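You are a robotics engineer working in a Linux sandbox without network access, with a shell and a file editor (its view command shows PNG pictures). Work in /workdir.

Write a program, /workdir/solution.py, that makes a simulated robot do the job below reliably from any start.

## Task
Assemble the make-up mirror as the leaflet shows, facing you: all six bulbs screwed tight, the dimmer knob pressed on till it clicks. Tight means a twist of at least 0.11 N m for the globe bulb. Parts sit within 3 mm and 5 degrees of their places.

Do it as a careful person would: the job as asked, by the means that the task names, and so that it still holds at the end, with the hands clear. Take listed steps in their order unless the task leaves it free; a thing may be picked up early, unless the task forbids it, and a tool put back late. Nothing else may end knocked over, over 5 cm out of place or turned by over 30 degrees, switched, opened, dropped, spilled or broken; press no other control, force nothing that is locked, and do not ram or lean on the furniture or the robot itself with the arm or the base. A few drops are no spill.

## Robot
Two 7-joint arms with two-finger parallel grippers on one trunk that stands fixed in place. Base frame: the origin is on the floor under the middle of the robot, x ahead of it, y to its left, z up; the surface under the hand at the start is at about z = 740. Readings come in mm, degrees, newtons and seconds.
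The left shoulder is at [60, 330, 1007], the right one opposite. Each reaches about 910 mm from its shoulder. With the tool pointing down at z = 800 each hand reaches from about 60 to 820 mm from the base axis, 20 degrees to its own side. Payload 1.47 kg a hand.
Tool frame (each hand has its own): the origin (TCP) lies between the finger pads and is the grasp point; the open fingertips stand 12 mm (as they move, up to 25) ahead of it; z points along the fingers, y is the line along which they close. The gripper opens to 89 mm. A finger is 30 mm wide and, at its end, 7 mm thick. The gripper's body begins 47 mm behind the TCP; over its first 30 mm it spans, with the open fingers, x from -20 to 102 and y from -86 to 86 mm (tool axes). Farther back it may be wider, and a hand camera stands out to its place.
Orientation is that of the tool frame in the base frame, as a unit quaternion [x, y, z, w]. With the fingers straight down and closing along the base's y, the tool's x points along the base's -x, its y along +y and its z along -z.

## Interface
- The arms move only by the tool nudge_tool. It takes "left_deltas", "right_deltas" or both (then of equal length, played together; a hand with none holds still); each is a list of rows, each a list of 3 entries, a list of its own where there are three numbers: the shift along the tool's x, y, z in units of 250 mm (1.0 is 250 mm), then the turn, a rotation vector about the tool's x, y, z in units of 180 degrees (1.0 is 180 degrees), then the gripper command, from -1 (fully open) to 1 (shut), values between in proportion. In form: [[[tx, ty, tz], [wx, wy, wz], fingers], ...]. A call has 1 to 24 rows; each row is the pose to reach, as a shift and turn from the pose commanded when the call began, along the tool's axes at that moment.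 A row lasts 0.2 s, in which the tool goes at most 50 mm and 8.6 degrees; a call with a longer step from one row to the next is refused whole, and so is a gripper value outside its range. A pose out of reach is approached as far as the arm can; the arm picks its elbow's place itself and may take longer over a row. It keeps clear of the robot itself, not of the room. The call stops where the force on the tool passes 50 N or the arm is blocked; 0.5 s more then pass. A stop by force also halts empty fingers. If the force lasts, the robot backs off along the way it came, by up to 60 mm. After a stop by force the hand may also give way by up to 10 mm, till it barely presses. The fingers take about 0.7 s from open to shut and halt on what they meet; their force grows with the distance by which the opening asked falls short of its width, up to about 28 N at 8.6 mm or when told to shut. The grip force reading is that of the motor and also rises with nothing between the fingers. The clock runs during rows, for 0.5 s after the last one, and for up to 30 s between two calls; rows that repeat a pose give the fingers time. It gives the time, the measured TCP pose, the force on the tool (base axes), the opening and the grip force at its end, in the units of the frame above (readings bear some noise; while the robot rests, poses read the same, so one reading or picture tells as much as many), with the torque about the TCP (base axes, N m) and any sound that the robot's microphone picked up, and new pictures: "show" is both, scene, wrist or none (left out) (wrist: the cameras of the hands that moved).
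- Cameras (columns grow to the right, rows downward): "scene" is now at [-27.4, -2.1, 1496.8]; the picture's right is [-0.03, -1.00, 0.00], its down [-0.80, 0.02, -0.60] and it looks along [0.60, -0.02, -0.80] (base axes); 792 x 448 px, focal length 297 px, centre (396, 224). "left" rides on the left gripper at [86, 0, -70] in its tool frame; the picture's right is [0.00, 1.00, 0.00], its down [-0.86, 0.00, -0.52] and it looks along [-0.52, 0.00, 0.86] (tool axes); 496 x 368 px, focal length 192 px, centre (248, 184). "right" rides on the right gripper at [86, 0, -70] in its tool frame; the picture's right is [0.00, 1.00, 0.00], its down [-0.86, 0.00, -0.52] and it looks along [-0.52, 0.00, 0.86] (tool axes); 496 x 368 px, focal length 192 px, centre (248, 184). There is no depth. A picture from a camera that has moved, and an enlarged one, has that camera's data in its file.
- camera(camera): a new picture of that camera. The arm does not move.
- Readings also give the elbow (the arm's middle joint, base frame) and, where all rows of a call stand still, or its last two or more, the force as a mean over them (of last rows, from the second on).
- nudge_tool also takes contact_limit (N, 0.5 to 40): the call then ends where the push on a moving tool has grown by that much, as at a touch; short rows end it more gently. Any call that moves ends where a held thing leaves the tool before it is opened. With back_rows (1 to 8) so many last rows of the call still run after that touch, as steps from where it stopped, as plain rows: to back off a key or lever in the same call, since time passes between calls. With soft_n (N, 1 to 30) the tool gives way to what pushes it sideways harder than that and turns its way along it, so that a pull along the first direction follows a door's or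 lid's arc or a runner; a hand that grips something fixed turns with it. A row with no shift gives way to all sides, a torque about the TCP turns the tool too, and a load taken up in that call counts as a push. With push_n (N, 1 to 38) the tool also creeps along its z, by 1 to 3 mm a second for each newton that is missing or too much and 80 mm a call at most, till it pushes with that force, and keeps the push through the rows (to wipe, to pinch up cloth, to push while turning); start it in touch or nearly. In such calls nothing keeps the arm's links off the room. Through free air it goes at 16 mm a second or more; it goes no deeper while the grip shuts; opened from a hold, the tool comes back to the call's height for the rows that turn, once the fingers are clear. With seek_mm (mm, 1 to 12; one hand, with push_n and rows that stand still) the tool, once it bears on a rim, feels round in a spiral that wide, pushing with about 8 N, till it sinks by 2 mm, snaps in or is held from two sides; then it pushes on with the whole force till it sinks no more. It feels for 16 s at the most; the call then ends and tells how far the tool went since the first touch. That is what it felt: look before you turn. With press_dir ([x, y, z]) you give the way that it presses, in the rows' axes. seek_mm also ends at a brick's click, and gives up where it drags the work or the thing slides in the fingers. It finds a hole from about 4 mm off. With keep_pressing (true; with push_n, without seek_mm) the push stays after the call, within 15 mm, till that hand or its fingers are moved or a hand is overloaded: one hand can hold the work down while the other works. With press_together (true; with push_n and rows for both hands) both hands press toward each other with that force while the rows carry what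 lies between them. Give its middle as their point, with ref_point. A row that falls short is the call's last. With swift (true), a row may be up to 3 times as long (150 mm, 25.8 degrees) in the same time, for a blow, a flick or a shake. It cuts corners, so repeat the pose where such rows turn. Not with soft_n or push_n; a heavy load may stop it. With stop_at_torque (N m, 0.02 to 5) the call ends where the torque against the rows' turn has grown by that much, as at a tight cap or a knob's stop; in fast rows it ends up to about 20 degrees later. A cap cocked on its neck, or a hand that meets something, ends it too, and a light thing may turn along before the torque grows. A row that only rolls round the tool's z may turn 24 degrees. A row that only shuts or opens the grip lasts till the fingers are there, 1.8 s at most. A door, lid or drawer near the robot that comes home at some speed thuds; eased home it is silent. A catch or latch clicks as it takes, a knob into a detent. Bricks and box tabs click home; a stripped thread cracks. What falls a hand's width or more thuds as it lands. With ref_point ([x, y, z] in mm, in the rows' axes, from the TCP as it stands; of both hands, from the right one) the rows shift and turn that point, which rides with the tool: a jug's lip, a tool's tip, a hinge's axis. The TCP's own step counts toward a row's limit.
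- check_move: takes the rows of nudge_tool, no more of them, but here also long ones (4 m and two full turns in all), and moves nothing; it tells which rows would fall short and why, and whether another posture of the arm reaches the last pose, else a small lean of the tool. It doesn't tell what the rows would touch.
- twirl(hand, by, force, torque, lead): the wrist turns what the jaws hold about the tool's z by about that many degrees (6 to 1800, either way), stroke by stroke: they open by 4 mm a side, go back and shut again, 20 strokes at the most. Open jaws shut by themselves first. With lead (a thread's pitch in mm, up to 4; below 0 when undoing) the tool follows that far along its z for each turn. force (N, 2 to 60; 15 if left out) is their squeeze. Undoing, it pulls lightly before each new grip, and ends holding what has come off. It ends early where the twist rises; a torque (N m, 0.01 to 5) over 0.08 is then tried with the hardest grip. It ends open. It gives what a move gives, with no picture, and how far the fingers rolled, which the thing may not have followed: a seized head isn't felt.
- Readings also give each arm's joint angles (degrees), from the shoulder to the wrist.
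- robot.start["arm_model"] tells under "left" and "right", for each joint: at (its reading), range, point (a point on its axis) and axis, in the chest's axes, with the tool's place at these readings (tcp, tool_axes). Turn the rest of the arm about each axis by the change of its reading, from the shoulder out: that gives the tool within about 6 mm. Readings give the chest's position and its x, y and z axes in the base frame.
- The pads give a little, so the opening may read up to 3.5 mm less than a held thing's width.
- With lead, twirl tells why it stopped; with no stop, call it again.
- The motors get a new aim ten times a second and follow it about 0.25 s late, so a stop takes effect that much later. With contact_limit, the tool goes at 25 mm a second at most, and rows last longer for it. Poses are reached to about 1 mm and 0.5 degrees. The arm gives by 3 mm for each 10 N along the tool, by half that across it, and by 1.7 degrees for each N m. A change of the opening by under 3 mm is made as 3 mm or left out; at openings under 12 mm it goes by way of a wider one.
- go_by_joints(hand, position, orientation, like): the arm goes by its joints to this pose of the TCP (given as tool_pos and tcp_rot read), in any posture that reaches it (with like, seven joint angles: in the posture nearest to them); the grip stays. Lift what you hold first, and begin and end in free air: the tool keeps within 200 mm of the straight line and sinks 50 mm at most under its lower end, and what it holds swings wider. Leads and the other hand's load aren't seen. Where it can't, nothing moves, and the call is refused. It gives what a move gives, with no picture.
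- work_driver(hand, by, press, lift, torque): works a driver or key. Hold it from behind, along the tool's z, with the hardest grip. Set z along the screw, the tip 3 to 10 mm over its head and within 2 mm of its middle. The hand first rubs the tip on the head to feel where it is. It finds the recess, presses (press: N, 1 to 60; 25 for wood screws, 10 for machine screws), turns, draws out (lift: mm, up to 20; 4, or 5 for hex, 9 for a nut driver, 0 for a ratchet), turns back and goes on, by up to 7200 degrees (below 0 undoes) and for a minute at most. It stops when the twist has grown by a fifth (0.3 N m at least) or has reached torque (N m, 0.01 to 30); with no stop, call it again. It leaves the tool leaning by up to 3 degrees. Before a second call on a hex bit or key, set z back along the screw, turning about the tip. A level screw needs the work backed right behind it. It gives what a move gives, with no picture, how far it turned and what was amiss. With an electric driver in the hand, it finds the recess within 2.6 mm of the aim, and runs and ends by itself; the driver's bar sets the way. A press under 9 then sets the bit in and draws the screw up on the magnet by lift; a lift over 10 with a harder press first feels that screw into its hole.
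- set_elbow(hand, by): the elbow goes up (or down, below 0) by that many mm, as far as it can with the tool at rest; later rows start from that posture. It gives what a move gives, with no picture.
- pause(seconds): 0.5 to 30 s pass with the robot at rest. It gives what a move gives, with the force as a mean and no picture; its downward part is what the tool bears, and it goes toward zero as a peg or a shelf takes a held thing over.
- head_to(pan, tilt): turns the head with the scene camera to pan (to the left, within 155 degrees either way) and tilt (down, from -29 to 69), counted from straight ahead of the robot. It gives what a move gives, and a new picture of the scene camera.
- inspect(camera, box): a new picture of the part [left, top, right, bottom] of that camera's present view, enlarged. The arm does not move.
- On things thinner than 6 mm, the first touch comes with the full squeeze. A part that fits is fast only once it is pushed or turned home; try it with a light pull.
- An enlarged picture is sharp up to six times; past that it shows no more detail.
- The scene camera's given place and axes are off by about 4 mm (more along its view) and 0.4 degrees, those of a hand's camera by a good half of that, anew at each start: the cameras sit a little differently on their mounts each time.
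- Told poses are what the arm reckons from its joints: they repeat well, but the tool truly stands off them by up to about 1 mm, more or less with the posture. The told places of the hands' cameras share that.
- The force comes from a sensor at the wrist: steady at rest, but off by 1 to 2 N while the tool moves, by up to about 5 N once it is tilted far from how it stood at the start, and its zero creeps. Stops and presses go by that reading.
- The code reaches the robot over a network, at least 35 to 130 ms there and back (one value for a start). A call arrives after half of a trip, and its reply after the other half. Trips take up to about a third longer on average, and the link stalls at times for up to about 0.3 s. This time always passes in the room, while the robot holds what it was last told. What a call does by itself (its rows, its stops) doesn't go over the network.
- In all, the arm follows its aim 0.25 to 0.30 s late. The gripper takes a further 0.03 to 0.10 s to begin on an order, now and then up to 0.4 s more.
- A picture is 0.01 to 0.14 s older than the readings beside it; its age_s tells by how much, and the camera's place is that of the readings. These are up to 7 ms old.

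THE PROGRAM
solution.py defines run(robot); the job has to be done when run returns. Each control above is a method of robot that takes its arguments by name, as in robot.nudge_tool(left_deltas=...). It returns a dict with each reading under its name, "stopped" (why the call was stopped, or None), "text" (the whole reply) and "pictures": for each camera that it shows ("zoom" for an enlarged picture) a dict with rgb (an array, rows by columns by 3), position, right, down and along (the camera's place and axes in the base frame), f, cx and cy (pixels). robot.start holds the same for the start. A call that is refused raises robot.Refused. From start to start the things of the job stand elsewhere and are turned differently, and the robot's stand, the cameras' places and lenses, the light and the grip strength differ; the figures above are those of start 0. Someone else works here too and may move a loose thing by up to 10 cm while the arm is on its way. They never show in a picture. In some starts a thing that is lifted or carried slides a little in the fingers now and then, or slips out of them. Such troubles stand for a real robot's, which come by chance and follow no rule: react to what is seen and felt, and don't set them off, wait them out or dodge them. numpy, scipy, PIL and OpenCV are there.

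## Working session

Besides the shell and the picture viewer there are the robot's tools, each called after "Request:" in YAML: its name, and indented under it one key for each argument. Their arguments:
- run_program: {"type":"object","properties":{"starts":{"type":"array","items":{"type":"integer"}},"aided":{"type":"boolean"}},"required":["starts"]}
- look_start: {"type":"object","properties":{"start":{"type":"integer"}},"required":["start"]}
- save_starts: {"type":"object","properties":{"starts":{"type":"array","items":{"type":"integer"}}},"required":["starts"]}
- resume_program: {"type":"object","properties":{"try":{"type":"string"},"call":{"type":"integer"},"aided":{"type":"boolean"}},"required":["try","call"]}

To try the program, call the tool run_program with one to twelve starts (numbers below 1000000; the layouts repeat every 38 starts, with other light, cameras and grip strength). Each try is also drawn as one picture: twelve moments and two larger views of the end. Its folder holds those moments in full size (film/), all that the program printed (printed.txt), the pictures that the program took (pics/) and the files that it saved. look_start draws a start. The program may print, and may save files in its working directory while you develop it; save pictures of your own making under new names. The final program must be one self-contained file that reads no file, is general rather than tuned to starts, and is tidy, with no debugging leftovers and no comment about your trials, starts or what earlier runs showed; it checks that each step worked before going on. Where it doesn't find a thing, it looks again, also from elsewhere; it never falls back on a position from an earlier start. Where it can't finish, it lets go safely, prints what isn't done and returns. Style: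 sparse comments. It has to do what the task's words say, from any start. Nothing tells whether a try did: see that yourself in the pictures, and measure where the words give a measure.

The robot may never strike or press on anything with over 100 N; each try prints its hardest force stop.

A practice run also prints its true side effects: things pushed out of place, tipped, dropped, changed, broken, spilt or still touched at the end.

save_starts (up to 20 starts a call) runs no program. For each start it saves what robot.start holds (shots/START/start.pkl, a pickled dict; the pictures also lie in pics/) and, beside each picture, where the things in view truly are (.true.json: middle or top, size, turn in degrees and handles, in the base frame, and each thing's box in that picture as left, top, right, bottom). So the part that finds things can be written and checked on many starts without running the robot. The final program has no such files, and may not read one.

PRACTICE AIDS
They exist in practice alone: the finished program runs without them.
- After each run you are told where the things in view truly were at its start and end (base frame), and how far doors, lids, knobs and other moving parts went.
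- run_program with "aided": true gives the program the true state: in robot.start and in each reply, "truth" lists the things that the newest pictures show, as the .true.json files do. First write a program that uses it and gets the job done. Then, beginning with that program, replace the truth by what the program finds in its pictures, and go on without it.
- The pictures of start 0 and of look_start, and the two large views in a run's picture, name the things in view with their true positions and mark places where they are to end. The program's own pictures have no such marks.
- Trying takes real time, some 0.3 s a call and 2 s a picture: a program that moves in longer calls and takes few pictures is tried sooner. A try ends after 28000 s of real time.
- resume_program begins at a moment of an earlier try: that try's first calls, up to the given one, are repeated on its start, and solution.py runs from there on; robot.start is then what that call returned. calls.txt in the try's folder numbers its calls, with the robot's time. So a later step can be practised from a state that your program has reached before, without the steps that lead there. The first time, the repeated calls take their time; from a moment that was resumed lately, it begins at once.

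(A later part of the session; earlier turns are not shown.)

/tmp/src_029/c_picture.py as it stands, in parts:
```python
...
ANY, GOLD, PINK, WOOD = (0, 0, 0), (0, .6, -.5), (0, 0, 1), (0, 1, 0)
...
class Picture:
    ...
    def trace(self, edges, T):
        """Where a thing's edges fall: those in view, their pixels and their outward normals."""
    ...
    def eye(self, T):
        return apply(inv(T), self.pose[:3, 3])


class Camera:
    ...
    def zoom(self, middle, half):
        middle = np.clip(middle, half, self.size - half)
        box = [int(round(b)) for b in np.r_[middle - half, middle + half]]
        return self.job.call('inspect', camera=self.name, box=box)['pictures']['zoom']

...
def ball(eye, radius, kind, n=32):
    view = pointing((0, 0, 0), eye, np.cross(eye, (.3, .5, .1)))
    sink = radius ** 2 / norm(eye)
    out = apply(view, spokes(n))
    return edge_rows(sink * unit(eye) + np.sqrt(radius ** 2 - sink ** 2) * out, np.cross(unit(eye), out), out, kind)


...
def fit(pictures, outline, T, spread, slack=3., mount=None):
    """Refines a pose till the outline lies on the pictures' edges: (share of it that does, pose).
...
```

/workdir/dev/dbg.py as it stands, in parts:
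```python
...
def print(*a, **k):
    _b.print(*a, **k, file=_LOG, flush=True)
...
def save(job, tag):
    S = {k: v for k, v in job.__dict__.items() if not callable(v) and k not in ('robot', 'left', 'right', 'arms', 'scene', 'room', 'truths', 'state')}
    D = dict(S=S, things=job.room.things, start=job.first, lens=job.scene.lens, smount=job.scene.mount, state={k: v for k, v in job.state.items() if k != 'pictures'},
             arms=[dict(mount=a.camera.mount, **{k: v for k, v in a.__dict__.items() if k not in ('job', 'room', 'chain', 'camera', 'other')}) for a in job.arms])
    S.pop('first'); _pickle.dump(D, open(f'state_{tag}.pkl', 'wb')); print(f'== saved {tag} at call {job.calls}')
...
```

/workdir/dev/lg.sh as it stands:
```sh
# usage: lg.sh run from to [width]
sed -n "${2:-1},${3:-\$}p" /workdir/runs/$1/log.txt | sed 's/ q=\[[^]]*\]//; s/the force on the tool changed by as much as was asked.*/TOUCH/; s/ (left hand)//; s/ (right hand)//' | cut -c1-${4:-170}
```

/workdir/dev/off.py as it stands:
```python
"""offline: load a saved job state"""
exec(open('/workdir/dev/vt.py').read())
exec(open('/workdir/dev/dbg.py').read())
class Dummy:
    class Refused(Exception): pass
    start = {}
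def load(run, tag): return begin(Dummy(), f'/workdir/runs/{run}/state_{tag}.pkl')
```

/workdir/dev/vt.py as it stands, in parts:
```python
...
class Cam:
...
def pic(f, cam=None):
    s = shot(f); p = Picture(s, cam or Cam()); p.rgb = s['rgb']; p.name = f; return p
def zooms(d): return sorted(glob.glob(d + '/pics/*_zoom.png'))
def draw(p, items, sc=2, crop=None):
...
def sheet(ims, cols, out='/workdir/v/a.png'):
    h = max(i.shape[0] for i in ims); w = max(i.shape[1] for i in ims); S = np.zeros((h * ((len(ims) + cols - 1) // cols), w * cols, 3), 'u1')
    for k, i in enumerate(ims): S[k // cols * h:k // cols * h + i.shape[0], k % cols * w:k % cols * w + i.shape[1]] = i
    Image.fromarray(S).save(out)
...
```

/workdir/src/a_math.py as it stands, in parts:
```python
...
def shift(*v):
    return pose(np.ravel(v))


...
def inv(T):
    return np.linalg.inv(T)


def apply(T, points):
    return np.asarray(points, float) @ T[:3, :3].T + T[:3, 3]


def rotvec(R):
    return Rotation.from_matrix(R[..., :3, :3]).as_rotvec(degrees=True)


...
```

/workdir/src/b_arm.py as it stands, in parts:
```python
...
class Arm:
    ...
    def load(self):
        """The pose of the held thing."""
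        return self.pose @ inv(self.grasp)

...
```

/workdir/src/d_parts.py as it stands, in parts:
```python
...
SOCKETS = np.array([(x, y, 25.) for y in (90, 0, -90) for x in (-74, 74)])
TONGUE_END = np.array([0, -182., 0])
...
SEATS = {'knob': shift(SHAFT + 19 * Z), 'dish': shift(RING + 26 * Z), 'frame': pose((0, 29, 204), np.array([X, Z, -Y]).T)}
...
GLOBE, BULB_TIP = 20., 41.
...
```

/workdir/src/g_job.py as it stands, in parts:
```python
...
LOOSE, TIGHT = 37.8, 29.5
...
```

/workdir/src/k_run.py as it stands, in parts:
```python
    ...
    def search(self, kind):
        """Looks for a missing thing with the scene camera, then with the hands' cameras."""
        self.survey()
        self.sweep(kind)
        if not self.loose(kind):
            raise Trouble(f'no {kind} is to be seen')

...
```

```bash
cd /workdir && sh dev/lg.sh 030_start1 200 240 190; sh dev/lg.sh 030_start1 30 58 170
```

```text
   grasp [0.7 0.0 14.6] axis [0.80 0.00 0.59]
    bulb 19 at [480.9 127.8 838.7] err [2.9 -0.2 1.7] yaw 123.4/-126.0 tilt 0.3/1 (#149)
#150 t=215.9 nudg4 L  p=[469.7 124.9 813.3] F=[0.4 0.1 -0.1] T=[0.00 0.04 0.02] op=38.9 
#151 t=218.5 nudg10 L contact_limit=2.5 p=[470.4 125.6 798.3] F=[1.0 0.2 0.6] T=[-0.02 0.05 0.01] op=38.9 stopped in row 10: TOUCH
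#152 t=219.5 nudg1 L  p=[470.4 125.6 798.2] F=[0.8 0.2 0.0] T=[-0.02 0.06 0.01] op=51.4 
#153 t=220.7 nudg3 L  p=[421.1 107.9 836.7] F=[0.9 0.2 0.0] T=[-0.02 0.07 0.02] op=51.4 
>> stand_bulb left bulb 17
>> take left bulb 17
#154 t=223.3 go_b L  p=[582.7 278.1 947.9] F=[0.8 0.5 0.4] T=[-0.09 0.11 0.07] op=51.4 
#155 t=225.4 go_b L  p=[634.6 138.9 831.0] F=[0.0 -0.1 0.6] T=[0.07 -0.04 -0.01] op=51.4 
#157 t=226.4 nudg1 L  p=[621.1 118.6 801.9] F=[-0.5 -0.3 0.4] T=[0.07 -0.08 0.03] op=51.4 
#158 t=228.2 nudg8 L contact_limit=5 p=[615.0 106.0 787.7] F=[0.0 0.1 1.4] T=[0.08 0.04 -0.03] op=51.4 stopped in row 6: TOUCH
!! take: the fingers met something by the bulb
!! stand_bulb: the fingers met something by the bulb
!! fit_frame: the fingers met something by the bulb
Setback: the fingers met something by the bulb.
>> clear_hand left
#159 t=231.4 nudg5 L contact_limit=15 p=[636.5 144.5 835.9] F=[0.1 -0.1 0.5] T=[0.07 -0.03 -0.01] op=51.4 
>> clear_hand right
>> survey
#160 t=234.6 go_b L  p=[315.3 366.0 1102.5] F=[0.1 0.1 0.1] T=[-0.01 0.02 0.01] op=51.4 
    frame at [417.9 -119.4 789.0] err [-0.1 -0.4 -0.0] yaw 6.2/6.0 tilt 0.0/0 (#166)
    bulb 21 at [454.1 -366.6 778.3] err [-1.9 -0.6 0.3] yaw -26.6/46.0 tilt 0.0/10 (#166)
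    bulb 22 at [657.3 187.4 757.3] err [-7.7 -3.6 -6.7] yaw -26.6/-71.0 tilt 0.0/68 (#166)
    bulb 23 at [519.6 -369.8 778.3] err [0.6 -1.8 0.3] yaw -26.6/-121.0 tilt 0.0/0 (#166)
    bulb 24 at [579.6 -375.6 778.3] err [1.6 -2.6 0.3] yaw -26.6/-138.0 tilt 0.0/0 (#166)
    bulb 25 at [481.3 128.1 778.3] err [1.3 -0.9 0.3] yaw -26.6/-126.0 tilt 0.0/0 (#166)
    bulb 26 at [607.5 89.7 757.3] err [11.5 3.7 -11.7] yaw -26.6/81.0 tilt 0.0/95 (#166)
== saved c166 at call 166
>> fit_frame
>> look_round left
#167 t=238.9 go_b L  p=[585.0 119.7 913.6] F=[0.4 0.1 0.2] T=[0.01 0.04 -0.02] op=51.4 
#168 t=240.3 nudg2 L  p=[584.9 120.9 912.3] F=[0.4 0.1 0.4] T=[0.01 0.05 -0.03] op=88.8 
    bulb 22 at [665.1 189.6 764.7] err [0.1 -1.4 0.7] yaw -73.2/-71.0 tilt 66.7/68 (#171)
    bulb 25 at [481.3 128.1 778.3] err [1.3 -0.9 0.3] yaw -26.6/-126.0 tilt 0.0/0 (#171)
    bulb 26 at [598.2 85.4 768.9] err [2.2 -0.6 -0.1] yaw 119.4/81.0 tilt 93.1/95 (#171)
>> stand_bulb left bulb 26
>> take left bulb 26
#172 t=245.5 go_b L  p=[627.5 101.8 854.7] F=[0.0 0.0 0.6] T=[0.01 -0.01 0.01] op=88.8 
#173 t=246.5 nudg2 L  p=[626.6 102.4 853.5] F=[0.2 -0.2 0.3] T=[0.04 0.02 0.00] op=50.7 
#175 t=247.5 nudg1 L  p=[617.5 98.3 817.1] F=[0.0 0.4 -0.2] T=[-0.04 0.02 0.01] op=50.7 
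    frame at [417.9 -119.4 789.0] err [-0.1 -0.4 -0.0] yaw 6.2/6.0 tilt 0.0/0 (#28)
    foot at [664.1 -140.4 766.9] err [1.1 -0.4 -0.1] yaw -100.1/-100.0 tilt 0.0/0 (#28)
    knob at [463.4 -445.7 757.0] err [0.4 0.3 -0.0] yaw 0.0/-100.0 tilt 0.0/0 (#28)
    dish at [587.4 182.4 761.0] err [0.4 -0.6 0.0] yaw -0.0/-92.0 tilt 0.0/0 (#28)
    bulb 15 at [657.3 187.4 757.3] err [-7.7 -3.6 -6.7] yaw -26.6/-71.0 tilt 0.0/68 (#28)
    bulb 16 at [487.9 -376.8 757.3] err [-4.1 -10.8 -9.7] yaw -26.6/146.0 tilt 0.0/88 (#28)
    bulb 17 at [607.5 89.7 757.3] err [11.5 3.7 -11.7] yaw -26.6/93.0 tilt 0.0/93 (#28)
    bulb 18 at [402.2 -369.7 749.3] err [-10.8 -3.7 -11.7] yaw -26.6/119.0 tilt 0.0/92 (#28)
    bulb 19 at [473.9 167.5 757.3] err [-7.1 5.5 -6.7] yaw -26.6/23.0 tilt 0.0/70 (#28)
    bulb 20 at [620.1 -357.5 757.3] err [-1.9 -10.5 -6.7] yaw -26.6/70.0 tilt 0.0/70 (#28)
== saved c28 at call 28
>> turn_foot
>> take right foot
#29 t=41.6 go_b R  p=[686.5 -178.1 856.0] F=[-0.2 -0.1 -0.1] T=[0.02 -0.03 0.00] op=88.8 
#30 t=42.6 nudg2 R  p=[686.8 -177.7 856.3] F=[-0.2 -0.2 0.1] T=[0.02 -0.02 0.01] op=44.0 
#32 t=43.4 nudg1 R  p=[688.3 -162.2 822.1] F=[0.0 -0.3 0.4] T=[0.01 0.00 0.00] op=44.0 
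#33 t=45.6 nudg8 R contact_limit=5 p=[689.6 -147.6 790.9] F=[-0.2 -0.1 0.1] T=[0.01 -0.03 -0.01] op=44.0 
#34 t=46.6 nudg1 R  p=[690.1 -147.8 790.9] F=[3.3 0.2 0.1] T=[0.16 -0.05 0.02] op=34.0 
   grasp [-17.1 -28.5 49.1] axis [0.41 -0.01 -0.91] tool [0.06 0.40 -0.91]
#35 t=47.7 nudg3 R  p=[688.2 -147.0 795.3] F=[-0.3 0.0 -10.6] T=[-0.09 -0.32 -0.02] op=34.0 
#36 t=49.9 nudg8 R  p=[618.5 -81.4 805.7] F=[-0.3 0.0 -10.7] T=[-0.03 -0.32 -0.01] op=34.0 
#37 t=50.7 nudg1 R  p=[618.5 -82.1 798.8] F=[-0.3 0.1 -10.6] T=[-0.05 -0.33 -0.01] op=34.0 
#38 t=52.2 nudg5 R  p=[618.0 -81.2 796.7] F=[1.8 2.2 1.8] T=[-0.19 0.06 0.12] op=34.0 
#39 t=54.0 nudg1 R  p=[617.1 -82.2 796.9] F=[-0.3 -0.1 0.1] T=[0.02 -0.04 0.00] op=47.7 
#40 t=55.2 nudg3 R  p=[616.6 -107.4 850.7] F=[-0.3 -0.2 0.0] T=[0.02 -0.04 -0.02] op=47.7 
>> look_at_foot right
#41 t=56.5 nudg3 R  p=[586.3 -114.6 885.3] F=[-0.3 -0.1 -0.1] T=[0.02 -0.03 -0.01] op=88.8 
    foot at [588.1 -79.4 766.8] err [0.1 -0.4 -0.2] yaw -90.0/-90.0 tilt 0.0/0 (#42)
== saved c42 at call 42
```

```bash
cd /workdir && for s in 1 3 6 11; do echo == $s; grep -E "see_socket|tighten:|face_socket|start_thread" runs/030_start$s/log.txt | sed 's/np.int64//g' | cut -c1-110; done | head -120; python3 - <<'E'
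import json,glob
t=json.load(open(glob.glob('/workdir/shots/6/pics/*scene.true.json')[0]))
for x in (t if isinstance(t,list) else t.get('things',t)): 
    if 'mirror' in x['name'] or 'knob' in x['name']: print(x)
E
```

```text
== 1
   face_socket: ((225), 135)
   see_socket: 5 [594.7 -154.8 853.2] z [-1.000 0.001 0.005] vs seat [1.4 -0.4 -1.4]
   start_thread: 134.5683053173838
   tighten: turned 1082
   face_socket: ((60), 300)
   see_socket: 3 [594.8 -153.6 942.0] z [-1.000 0.001 0.003] vs seat [0.2 -1.6 -1.5]
   start_thread: 300.0148604968649
   tighten: turned 1076
   face_socket: ((60), 300)
   see_socket: 1 [594.6 -153.6 1032.1] z [-1.000 0.001 0.001] vs seat [0.2 -1.5 -1.3]
   start_thread: 300.2301201419157
   tighten: turned 1076
   face_socket: ((330), 165)
   see_socket: 4 [596.8 -6.2 854.3] z [-1.000 0.001 0.026] vs seat [0.8 0.7 -3.4]
   start_thread: 165.18661837442374
   tighten: turned 1076
   face_socket: ((45), 255)
   see_socket: 2 [594.7 -4.8 944.2] z [-1.000 0.001 0.001] vs seat [-0.6 0.6 -1.2]
   start_thread: 255.12030124110225
   tighten: turned 1079
   face_socket: ((0), 300)
   see_socket: 0 [590.2 -5.0 1033.5] z [-1.000 0.001 -0.015] vs seat [-0.4 -0.1 3.2]
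   start_thread: 300.0142387993375
   tighten: turned 1083
== 3
   face_socket: ((345), 135)
   see_socket: 4 [565.0 -82.6 854.3] z [-0.999 0.000 0.033] vs seat [-0.3 0.6 -4.0]
   start_thread: 134.9930101240309
   tighten: turned 1082
   face_socket: ((0), 300)
   see_socket: 2 [564.3 -83.3 944.1] z [-1.000 0.000 0.013] vs seat [0.4 0.5 -3.3]
   start_thread: 300.1269916498231
   tighten: turned 1077
   face_socket: ((345), 300)
   see_socket: 0 [565.6 -83.0 1034.3] z [-1.000 0.000 0.013] vs seat [0.2 0.7 -4.5]
   start_thread: 300.3053644050958
   tighten: turned 1081
   face_socket: ((15), 135)
   see_socket: 5 [564.4 -229.8 853.6] z [-1.000 0.000 0.027] vs seat [-1.0 -0.0 -3.5]
   start_thread: 135.0503256652867
   tighten: turned 1078
   face_socket: ((30), 300)
   see_socket: 3 [563.9 -230.5 942.7] z [-1.000 0.000 0.011] vs seat [-0.3 -0.9 -3.0]
   start_thread: 300.06127032580486
   tighten: turned 1081
   face_socket: ((45), 300)
   see_socket: 1 [557.3 -230.4 1033.2] z [-1.000 0.000 -0.017] vs seat [-0.5 -0.4 3.7]
   start_thread: 299.722329451939
   tighten: turned 1080
== 6
   face_socket: ((30), 105)
   see_socket: 4 [508.0 139.6 854.2] z [-0.999 0.019 0.035] vs seat [-0.8 0.7 -4.2]
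   start_thread: 104.93450404454858
   tighten: turned 1071
   face_socket: ((30), 300)
   see_socket: 2 [507.5 139.7 944.3] z [-1.000 0.019 0.015] vs seat [-0.9 0.8 -3.7]
   start_thread: 300.0722179621641
   tighten: turned 1084
   face_socket: ((15), 300)
   see_socket: 0 [508.6 139.8 1034.0] z [-1.000 0.019 0.014] vs seat [-1.1 0.6 -4.7]
   start_thread: 300.0575049255
   tighten: turned 1077
   face_socket: ((240), 135)
   see_socket: 5 [504.0 -8.8 854.1] z [-1.000 0.019 0.021] vs seat [-0.4 0.7 -2.9]
   start_thread: 135.15157286779427
   tighten: turned 1084
   face_socket: ((60), 300)
   see_socket: 3 [501.9 -8.1 943.0] z [-1.000 0.019 -0.001] vs seat [-1.1 -0.4 -0.9]
   start_thread: 299.9061008231867
   tighten: turned 1076
   face_socket: ((75), 300)
   see_socket: 1 [493.3 -8.0 1032.6] z [-0.999 0.019 -0.032] vs seat [-1.0 -0.9 7.8]
   start_thread: 300.02756057242226
   tighten: turned 1086
== 11
   face_socket: ((0), 135)
   see_socket: 4 [729.8 -16.5 854.2] z [-1.000 -0.010 0.030] vs seat [-0.2 0.8 -3.7]
   start_thread: 134.94316931668808
   tighten: turned 1080
   face_socket: ((15), 300)
   see_socket: 2 [728.9 -16.6 944.2] z [-1.000 -0.010 0.010] vs seat [-0.1 0.8 -2.8]
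   start_thread: 300.04081226695547
   tighten: turned 1074
   face_socket: ((0), 300)
   see_socket: 0 [729.9 -17.1 1034.2] z [-1.000 -0.010 0.010] vs seat [0.4 0.8 -3.9]
   start_thread: 300.28496703550593
   tighten: turned 1082
   face_socket: ((225), 135)
   see_socket: 5 [727.7 -165.5 854.0] z [-1.000 -0.010 -0.010] vs seat [0.8 0.6 -0.1]
   start_thread: 135.0321942309415
   tighten: turned 1086
   face_socket: ((45), 300)
   see_socket: 3 [726.3 -163.9 943.0] z [-1.000 -0.010 -0.013] vs seat [-0.8 -0.4 1.3]
   start_thread: 299.4072071661778
   tighten: turned 1080
   face_socket: ((45), 300)
   see_socket: 1 [723.5 -163.7 1032.8] z [-1.000 -0.010 -0.019] vs seat [-1.0 -0.7 4.1]
   start_thread: 299.9654830894133
   tighten: turned 1081
{'name': 'mirror foot', 'centre': [575.0, 88.0, 767.0], 'size': [200.0, 115.0, 54.0], 'yaw': 145.0, 'tilt': 0, 'foot_top_z': [740.0, 794.0], 'box': [360, 165, 426, 219]}
{'name': 'mirror frame', 'centre': [339.0, 95.0, 789.0], 'size': [196.0, 302.0, 34.0], 'yaw': -3.0, 'tilt': 0, 'foot_top_z': [772.0, 806.0], 'box': [317, 212, 436, 289]}
{'name': 'dimmer knob', 'centre': [439.0, -187.0, 757.0], 'size': [26.0, 26.0, 18.0], 'yaw': 27.0, 'tilt': 0, 'foot_top_z': [748.0, 766.0], 'box': [475, 229, 485, 239]}
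{'name': 'bulb mirror leaflet', 'centre': [710.0, 449.0, 873.0], 'size': [420.0, 193.0, 265.0], 'yaw': -88.0, 'tilt': 0, 'foot_top_z': [740.0, 1005.0], 'box': [230, 74, 362, 178]}
```

```bash
cd /workdir && ls v pics | head -80; ls runs | tr '\n' ' '
```

```text
pics:

v:
1.png
2.png
3.png
4.png
5.png
6.png
a.png
b.png
c.png
s
002_start1 003_start0 004_start0 005_start0 006_start0 007_start17 008_start0 008_start17 009_start1 009_start11 009_start13 009_start14 009_start16 009_start18 009_start2 009_start3 009_start4 009_start6 010_start1 010_start11 010_start14 010_start6 011_start1 012_start1 013_start1 014_start1 015_start1 016_start0 016_start1 017_start1 018_start0 018_start1 019_start0 020_start0 021_start0 022_start0 023_start0 024_start0 025_start0 026_start0 027_start0 028_start0 029_start1 029_start11 029_start2 029_start6 030_start1 030_start11 030_start3 030_start6 
```

```bash
cd /workdir && ls runs/002_start1/pics | head -40; python3 - <<'E'
from PIL import Image
import glob
fs=sorted(glob.glob('/workdir/runs/002_start1/pics/*zoom.png'))
print(len(fs))
ims=[Image.open(f).resize((396,224)) for f in fs[:16]]
S=Image.new('RGB',(396*4,224*4))
for i,im in enumerate(ims): S.paste(im,(i%4*396,i//4*224))
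S.save('/workdir/v/a.png')
E
```

```text
000_left.json
000_left.png
000_right.json
000_right.png
000_scene.json
000_scene.png
0
```

View /workdir/v/a.png

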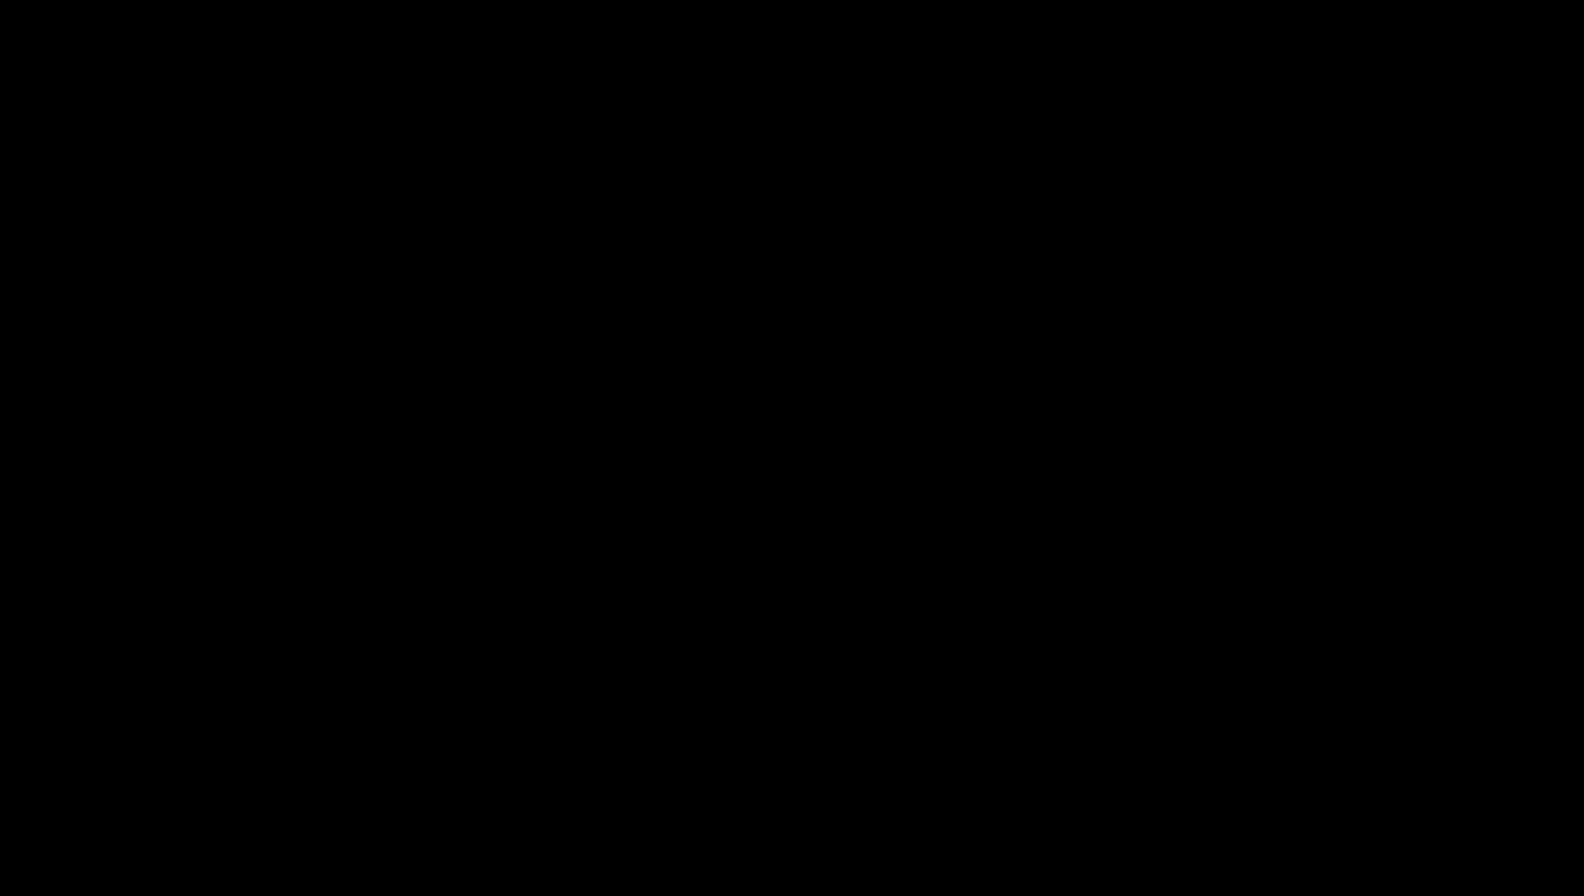

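```bash
cd /workdir && for r in 002_start1 003_start0 004_start0 005_start0 006_start0 007_start17; do echo $r $(ls runs/$r | tr '\n' ' ') $(ls runs/$r/pics | grep -c png); done; python3 - <<'E'
from PIL import Image, ImageDraw
import glob
fs=[f for r in ('002_start1','003_start0','004_start0') for f in sorted(glob.glob(f'/workdir/runs/{r}/pics/*.png')) if '000_' not in f][:36]
S=Image.new('RGB',(240*6,150*6))
for i,f in enumerate(fs):
    im=Image.open(f).convert('RGB').resize((240,150)); ImageDraw.Draw(im).text((2,2),f[14:17]+f[-14:-4],fill=(255,255,0)); S.paste(im,(i%6*240,i//6*150))
S.save('/workdir/v/a.png')
E
```

```text
002_start1 pics 3
003_start0 calls.txt film film.png pics printed.txt solution.py 13
004_start0 calls.txt film film.png pics printed.txt solution.py 24
005_start0 calls.txt film film.png pics printed.txt solution.py 9
006_start0 calls.txt film film.png pics printed.txt solution.py 13
007_start17 calls.txt film film.png pics printed.txt solution.py 22
```

View /workdir/v/a.png

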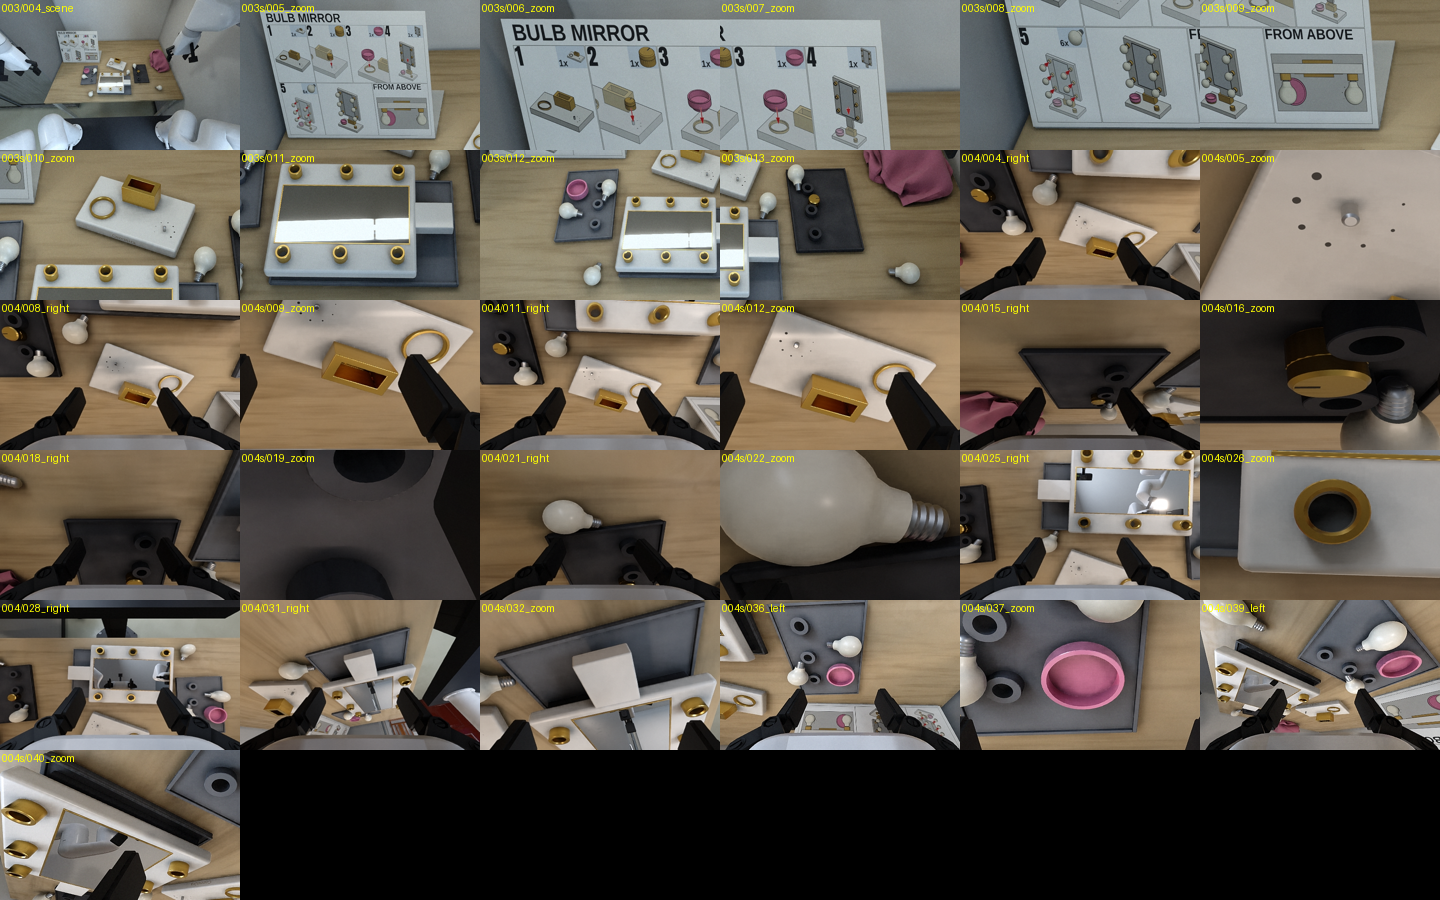

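```bash
cd /workdir && python3 - <<'E'
from PIL import Image
fs=[f'/workdir/runs/003_start0/pics/00{i}_zoom.png' for i in (6,7,8,9)]
S=Image.new('RGB',(792*2,448*2))
for i,f in enumerate(fs): S.paste(Image.open(f),(i%2*792,i//2*448))
S.save('/workdir/v/a.png')
E
```

```text
(no output)
```

View /workdir/v/a.png

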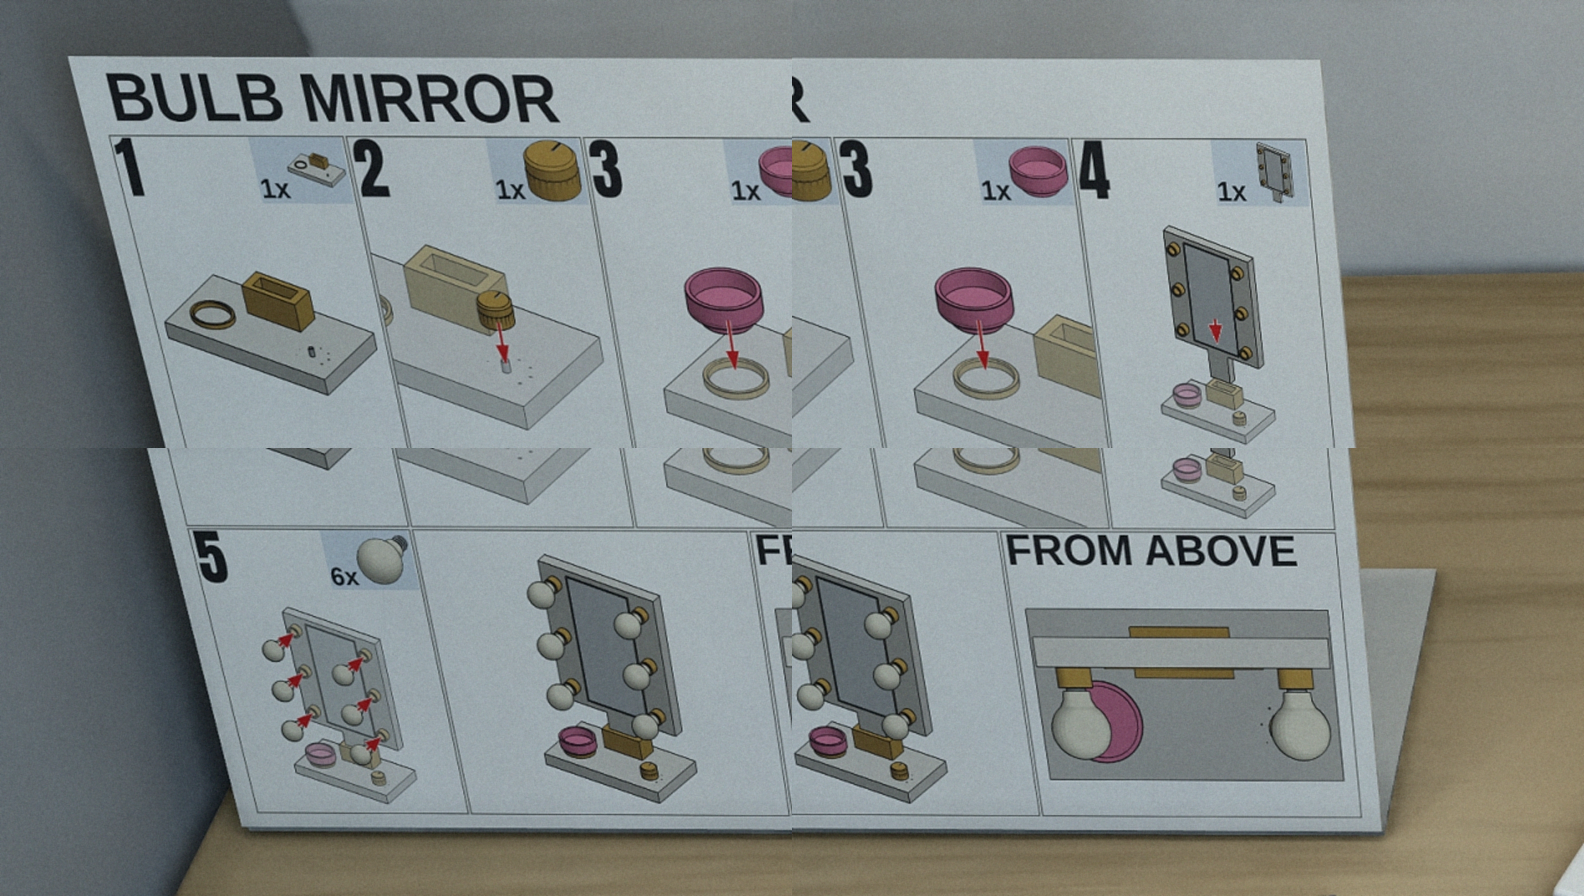

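```bash
cd /workdir && cat > dev/w4.py <<'E'
import os; os.environ['FAKE']='1'
exec(open('/workdir/dev/off.py').read())
def globes_outline(eye):
    rows = []
    for c in SOCKETS - TONGUE_END + (TIGHT - 2) * Z:
        e = ball(eye - c, GLOBE, ANY, 32)
        rows.append(e[e[:, 8] > -.3] + np.r_[c, np.zeros(9)])
    return np.vstack(rows)
ims = []
for s in (1, 3, 6, 11):
    run = f'030_start{s}'
    tag = max(int(re.search(r'_c(\d+)', f)[1]) for f in glob.glob(f'/workdir/runs/{run}/state_c*'))
    job = load(run, f'c{tag}'); cam = Cam(); cam.mount = job.scene.mount
    P = [pic(f, cam) for f in zooms(f'/workdir/runs/{run}')[-4:]]
    foot = job.places['foot']; T = foot @ SEATS['frame'] @ shift(TONGUE_END)
    sh, F = fit(P, globes_outline, T, (1, .5, 1, 3, 1.5, 1), 8)
    print(run, sh, (inv(T) @ F)[:3, 3], rotvec(inv(T) @ F), 'middle', apply(inv(T) @ F, (0, 151, 8)), 'foot', foot[:3,3], 'centre', apply(F, (0, 151, 8)))
    p = max(P, key=lambda p: len(p.trace(globes_outline(p.eye(F)), F)[0])); ims.append(draw(p, [(globes_outline, F)], 1))
sheet(ims, 2)
E
python3 dev/w4.py
```

```text
030_start1 0.9016393442622951 [-0.13  0.02 -0.17] [ 1.81  0.22 -0.08] middle [  0.11 150.69  12.59] foot [589.34 -79.4  739.59] centre [605.76 -79.53 912.29]
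030_start3 0.8833333333333333 [-0.22  0.01 -0.25] [1.72 0.27 0.02] middle [ -0.23 150.71  12.28] foot [ 556.97 -156.82  739.66] centre [ 573.7  -156.63  912.36]
030_start6 0.9672131147540983 [ 0.28 -0.05  0.38] [ 1.9  -0.55  0.01] middle [  0.16 150.6   13.38] foot [498.46  64.94 739.42] centre [514.08  64.47 912.03]
030_start11 0.7714285714285715 [1.38 0.12 0.14] [ 1.56 -0.15 -0.05] middle [  1.49 150.85  12.24] foot [722.84 -90.77 739.41] centre [739.6  -92.06 912.26]
```

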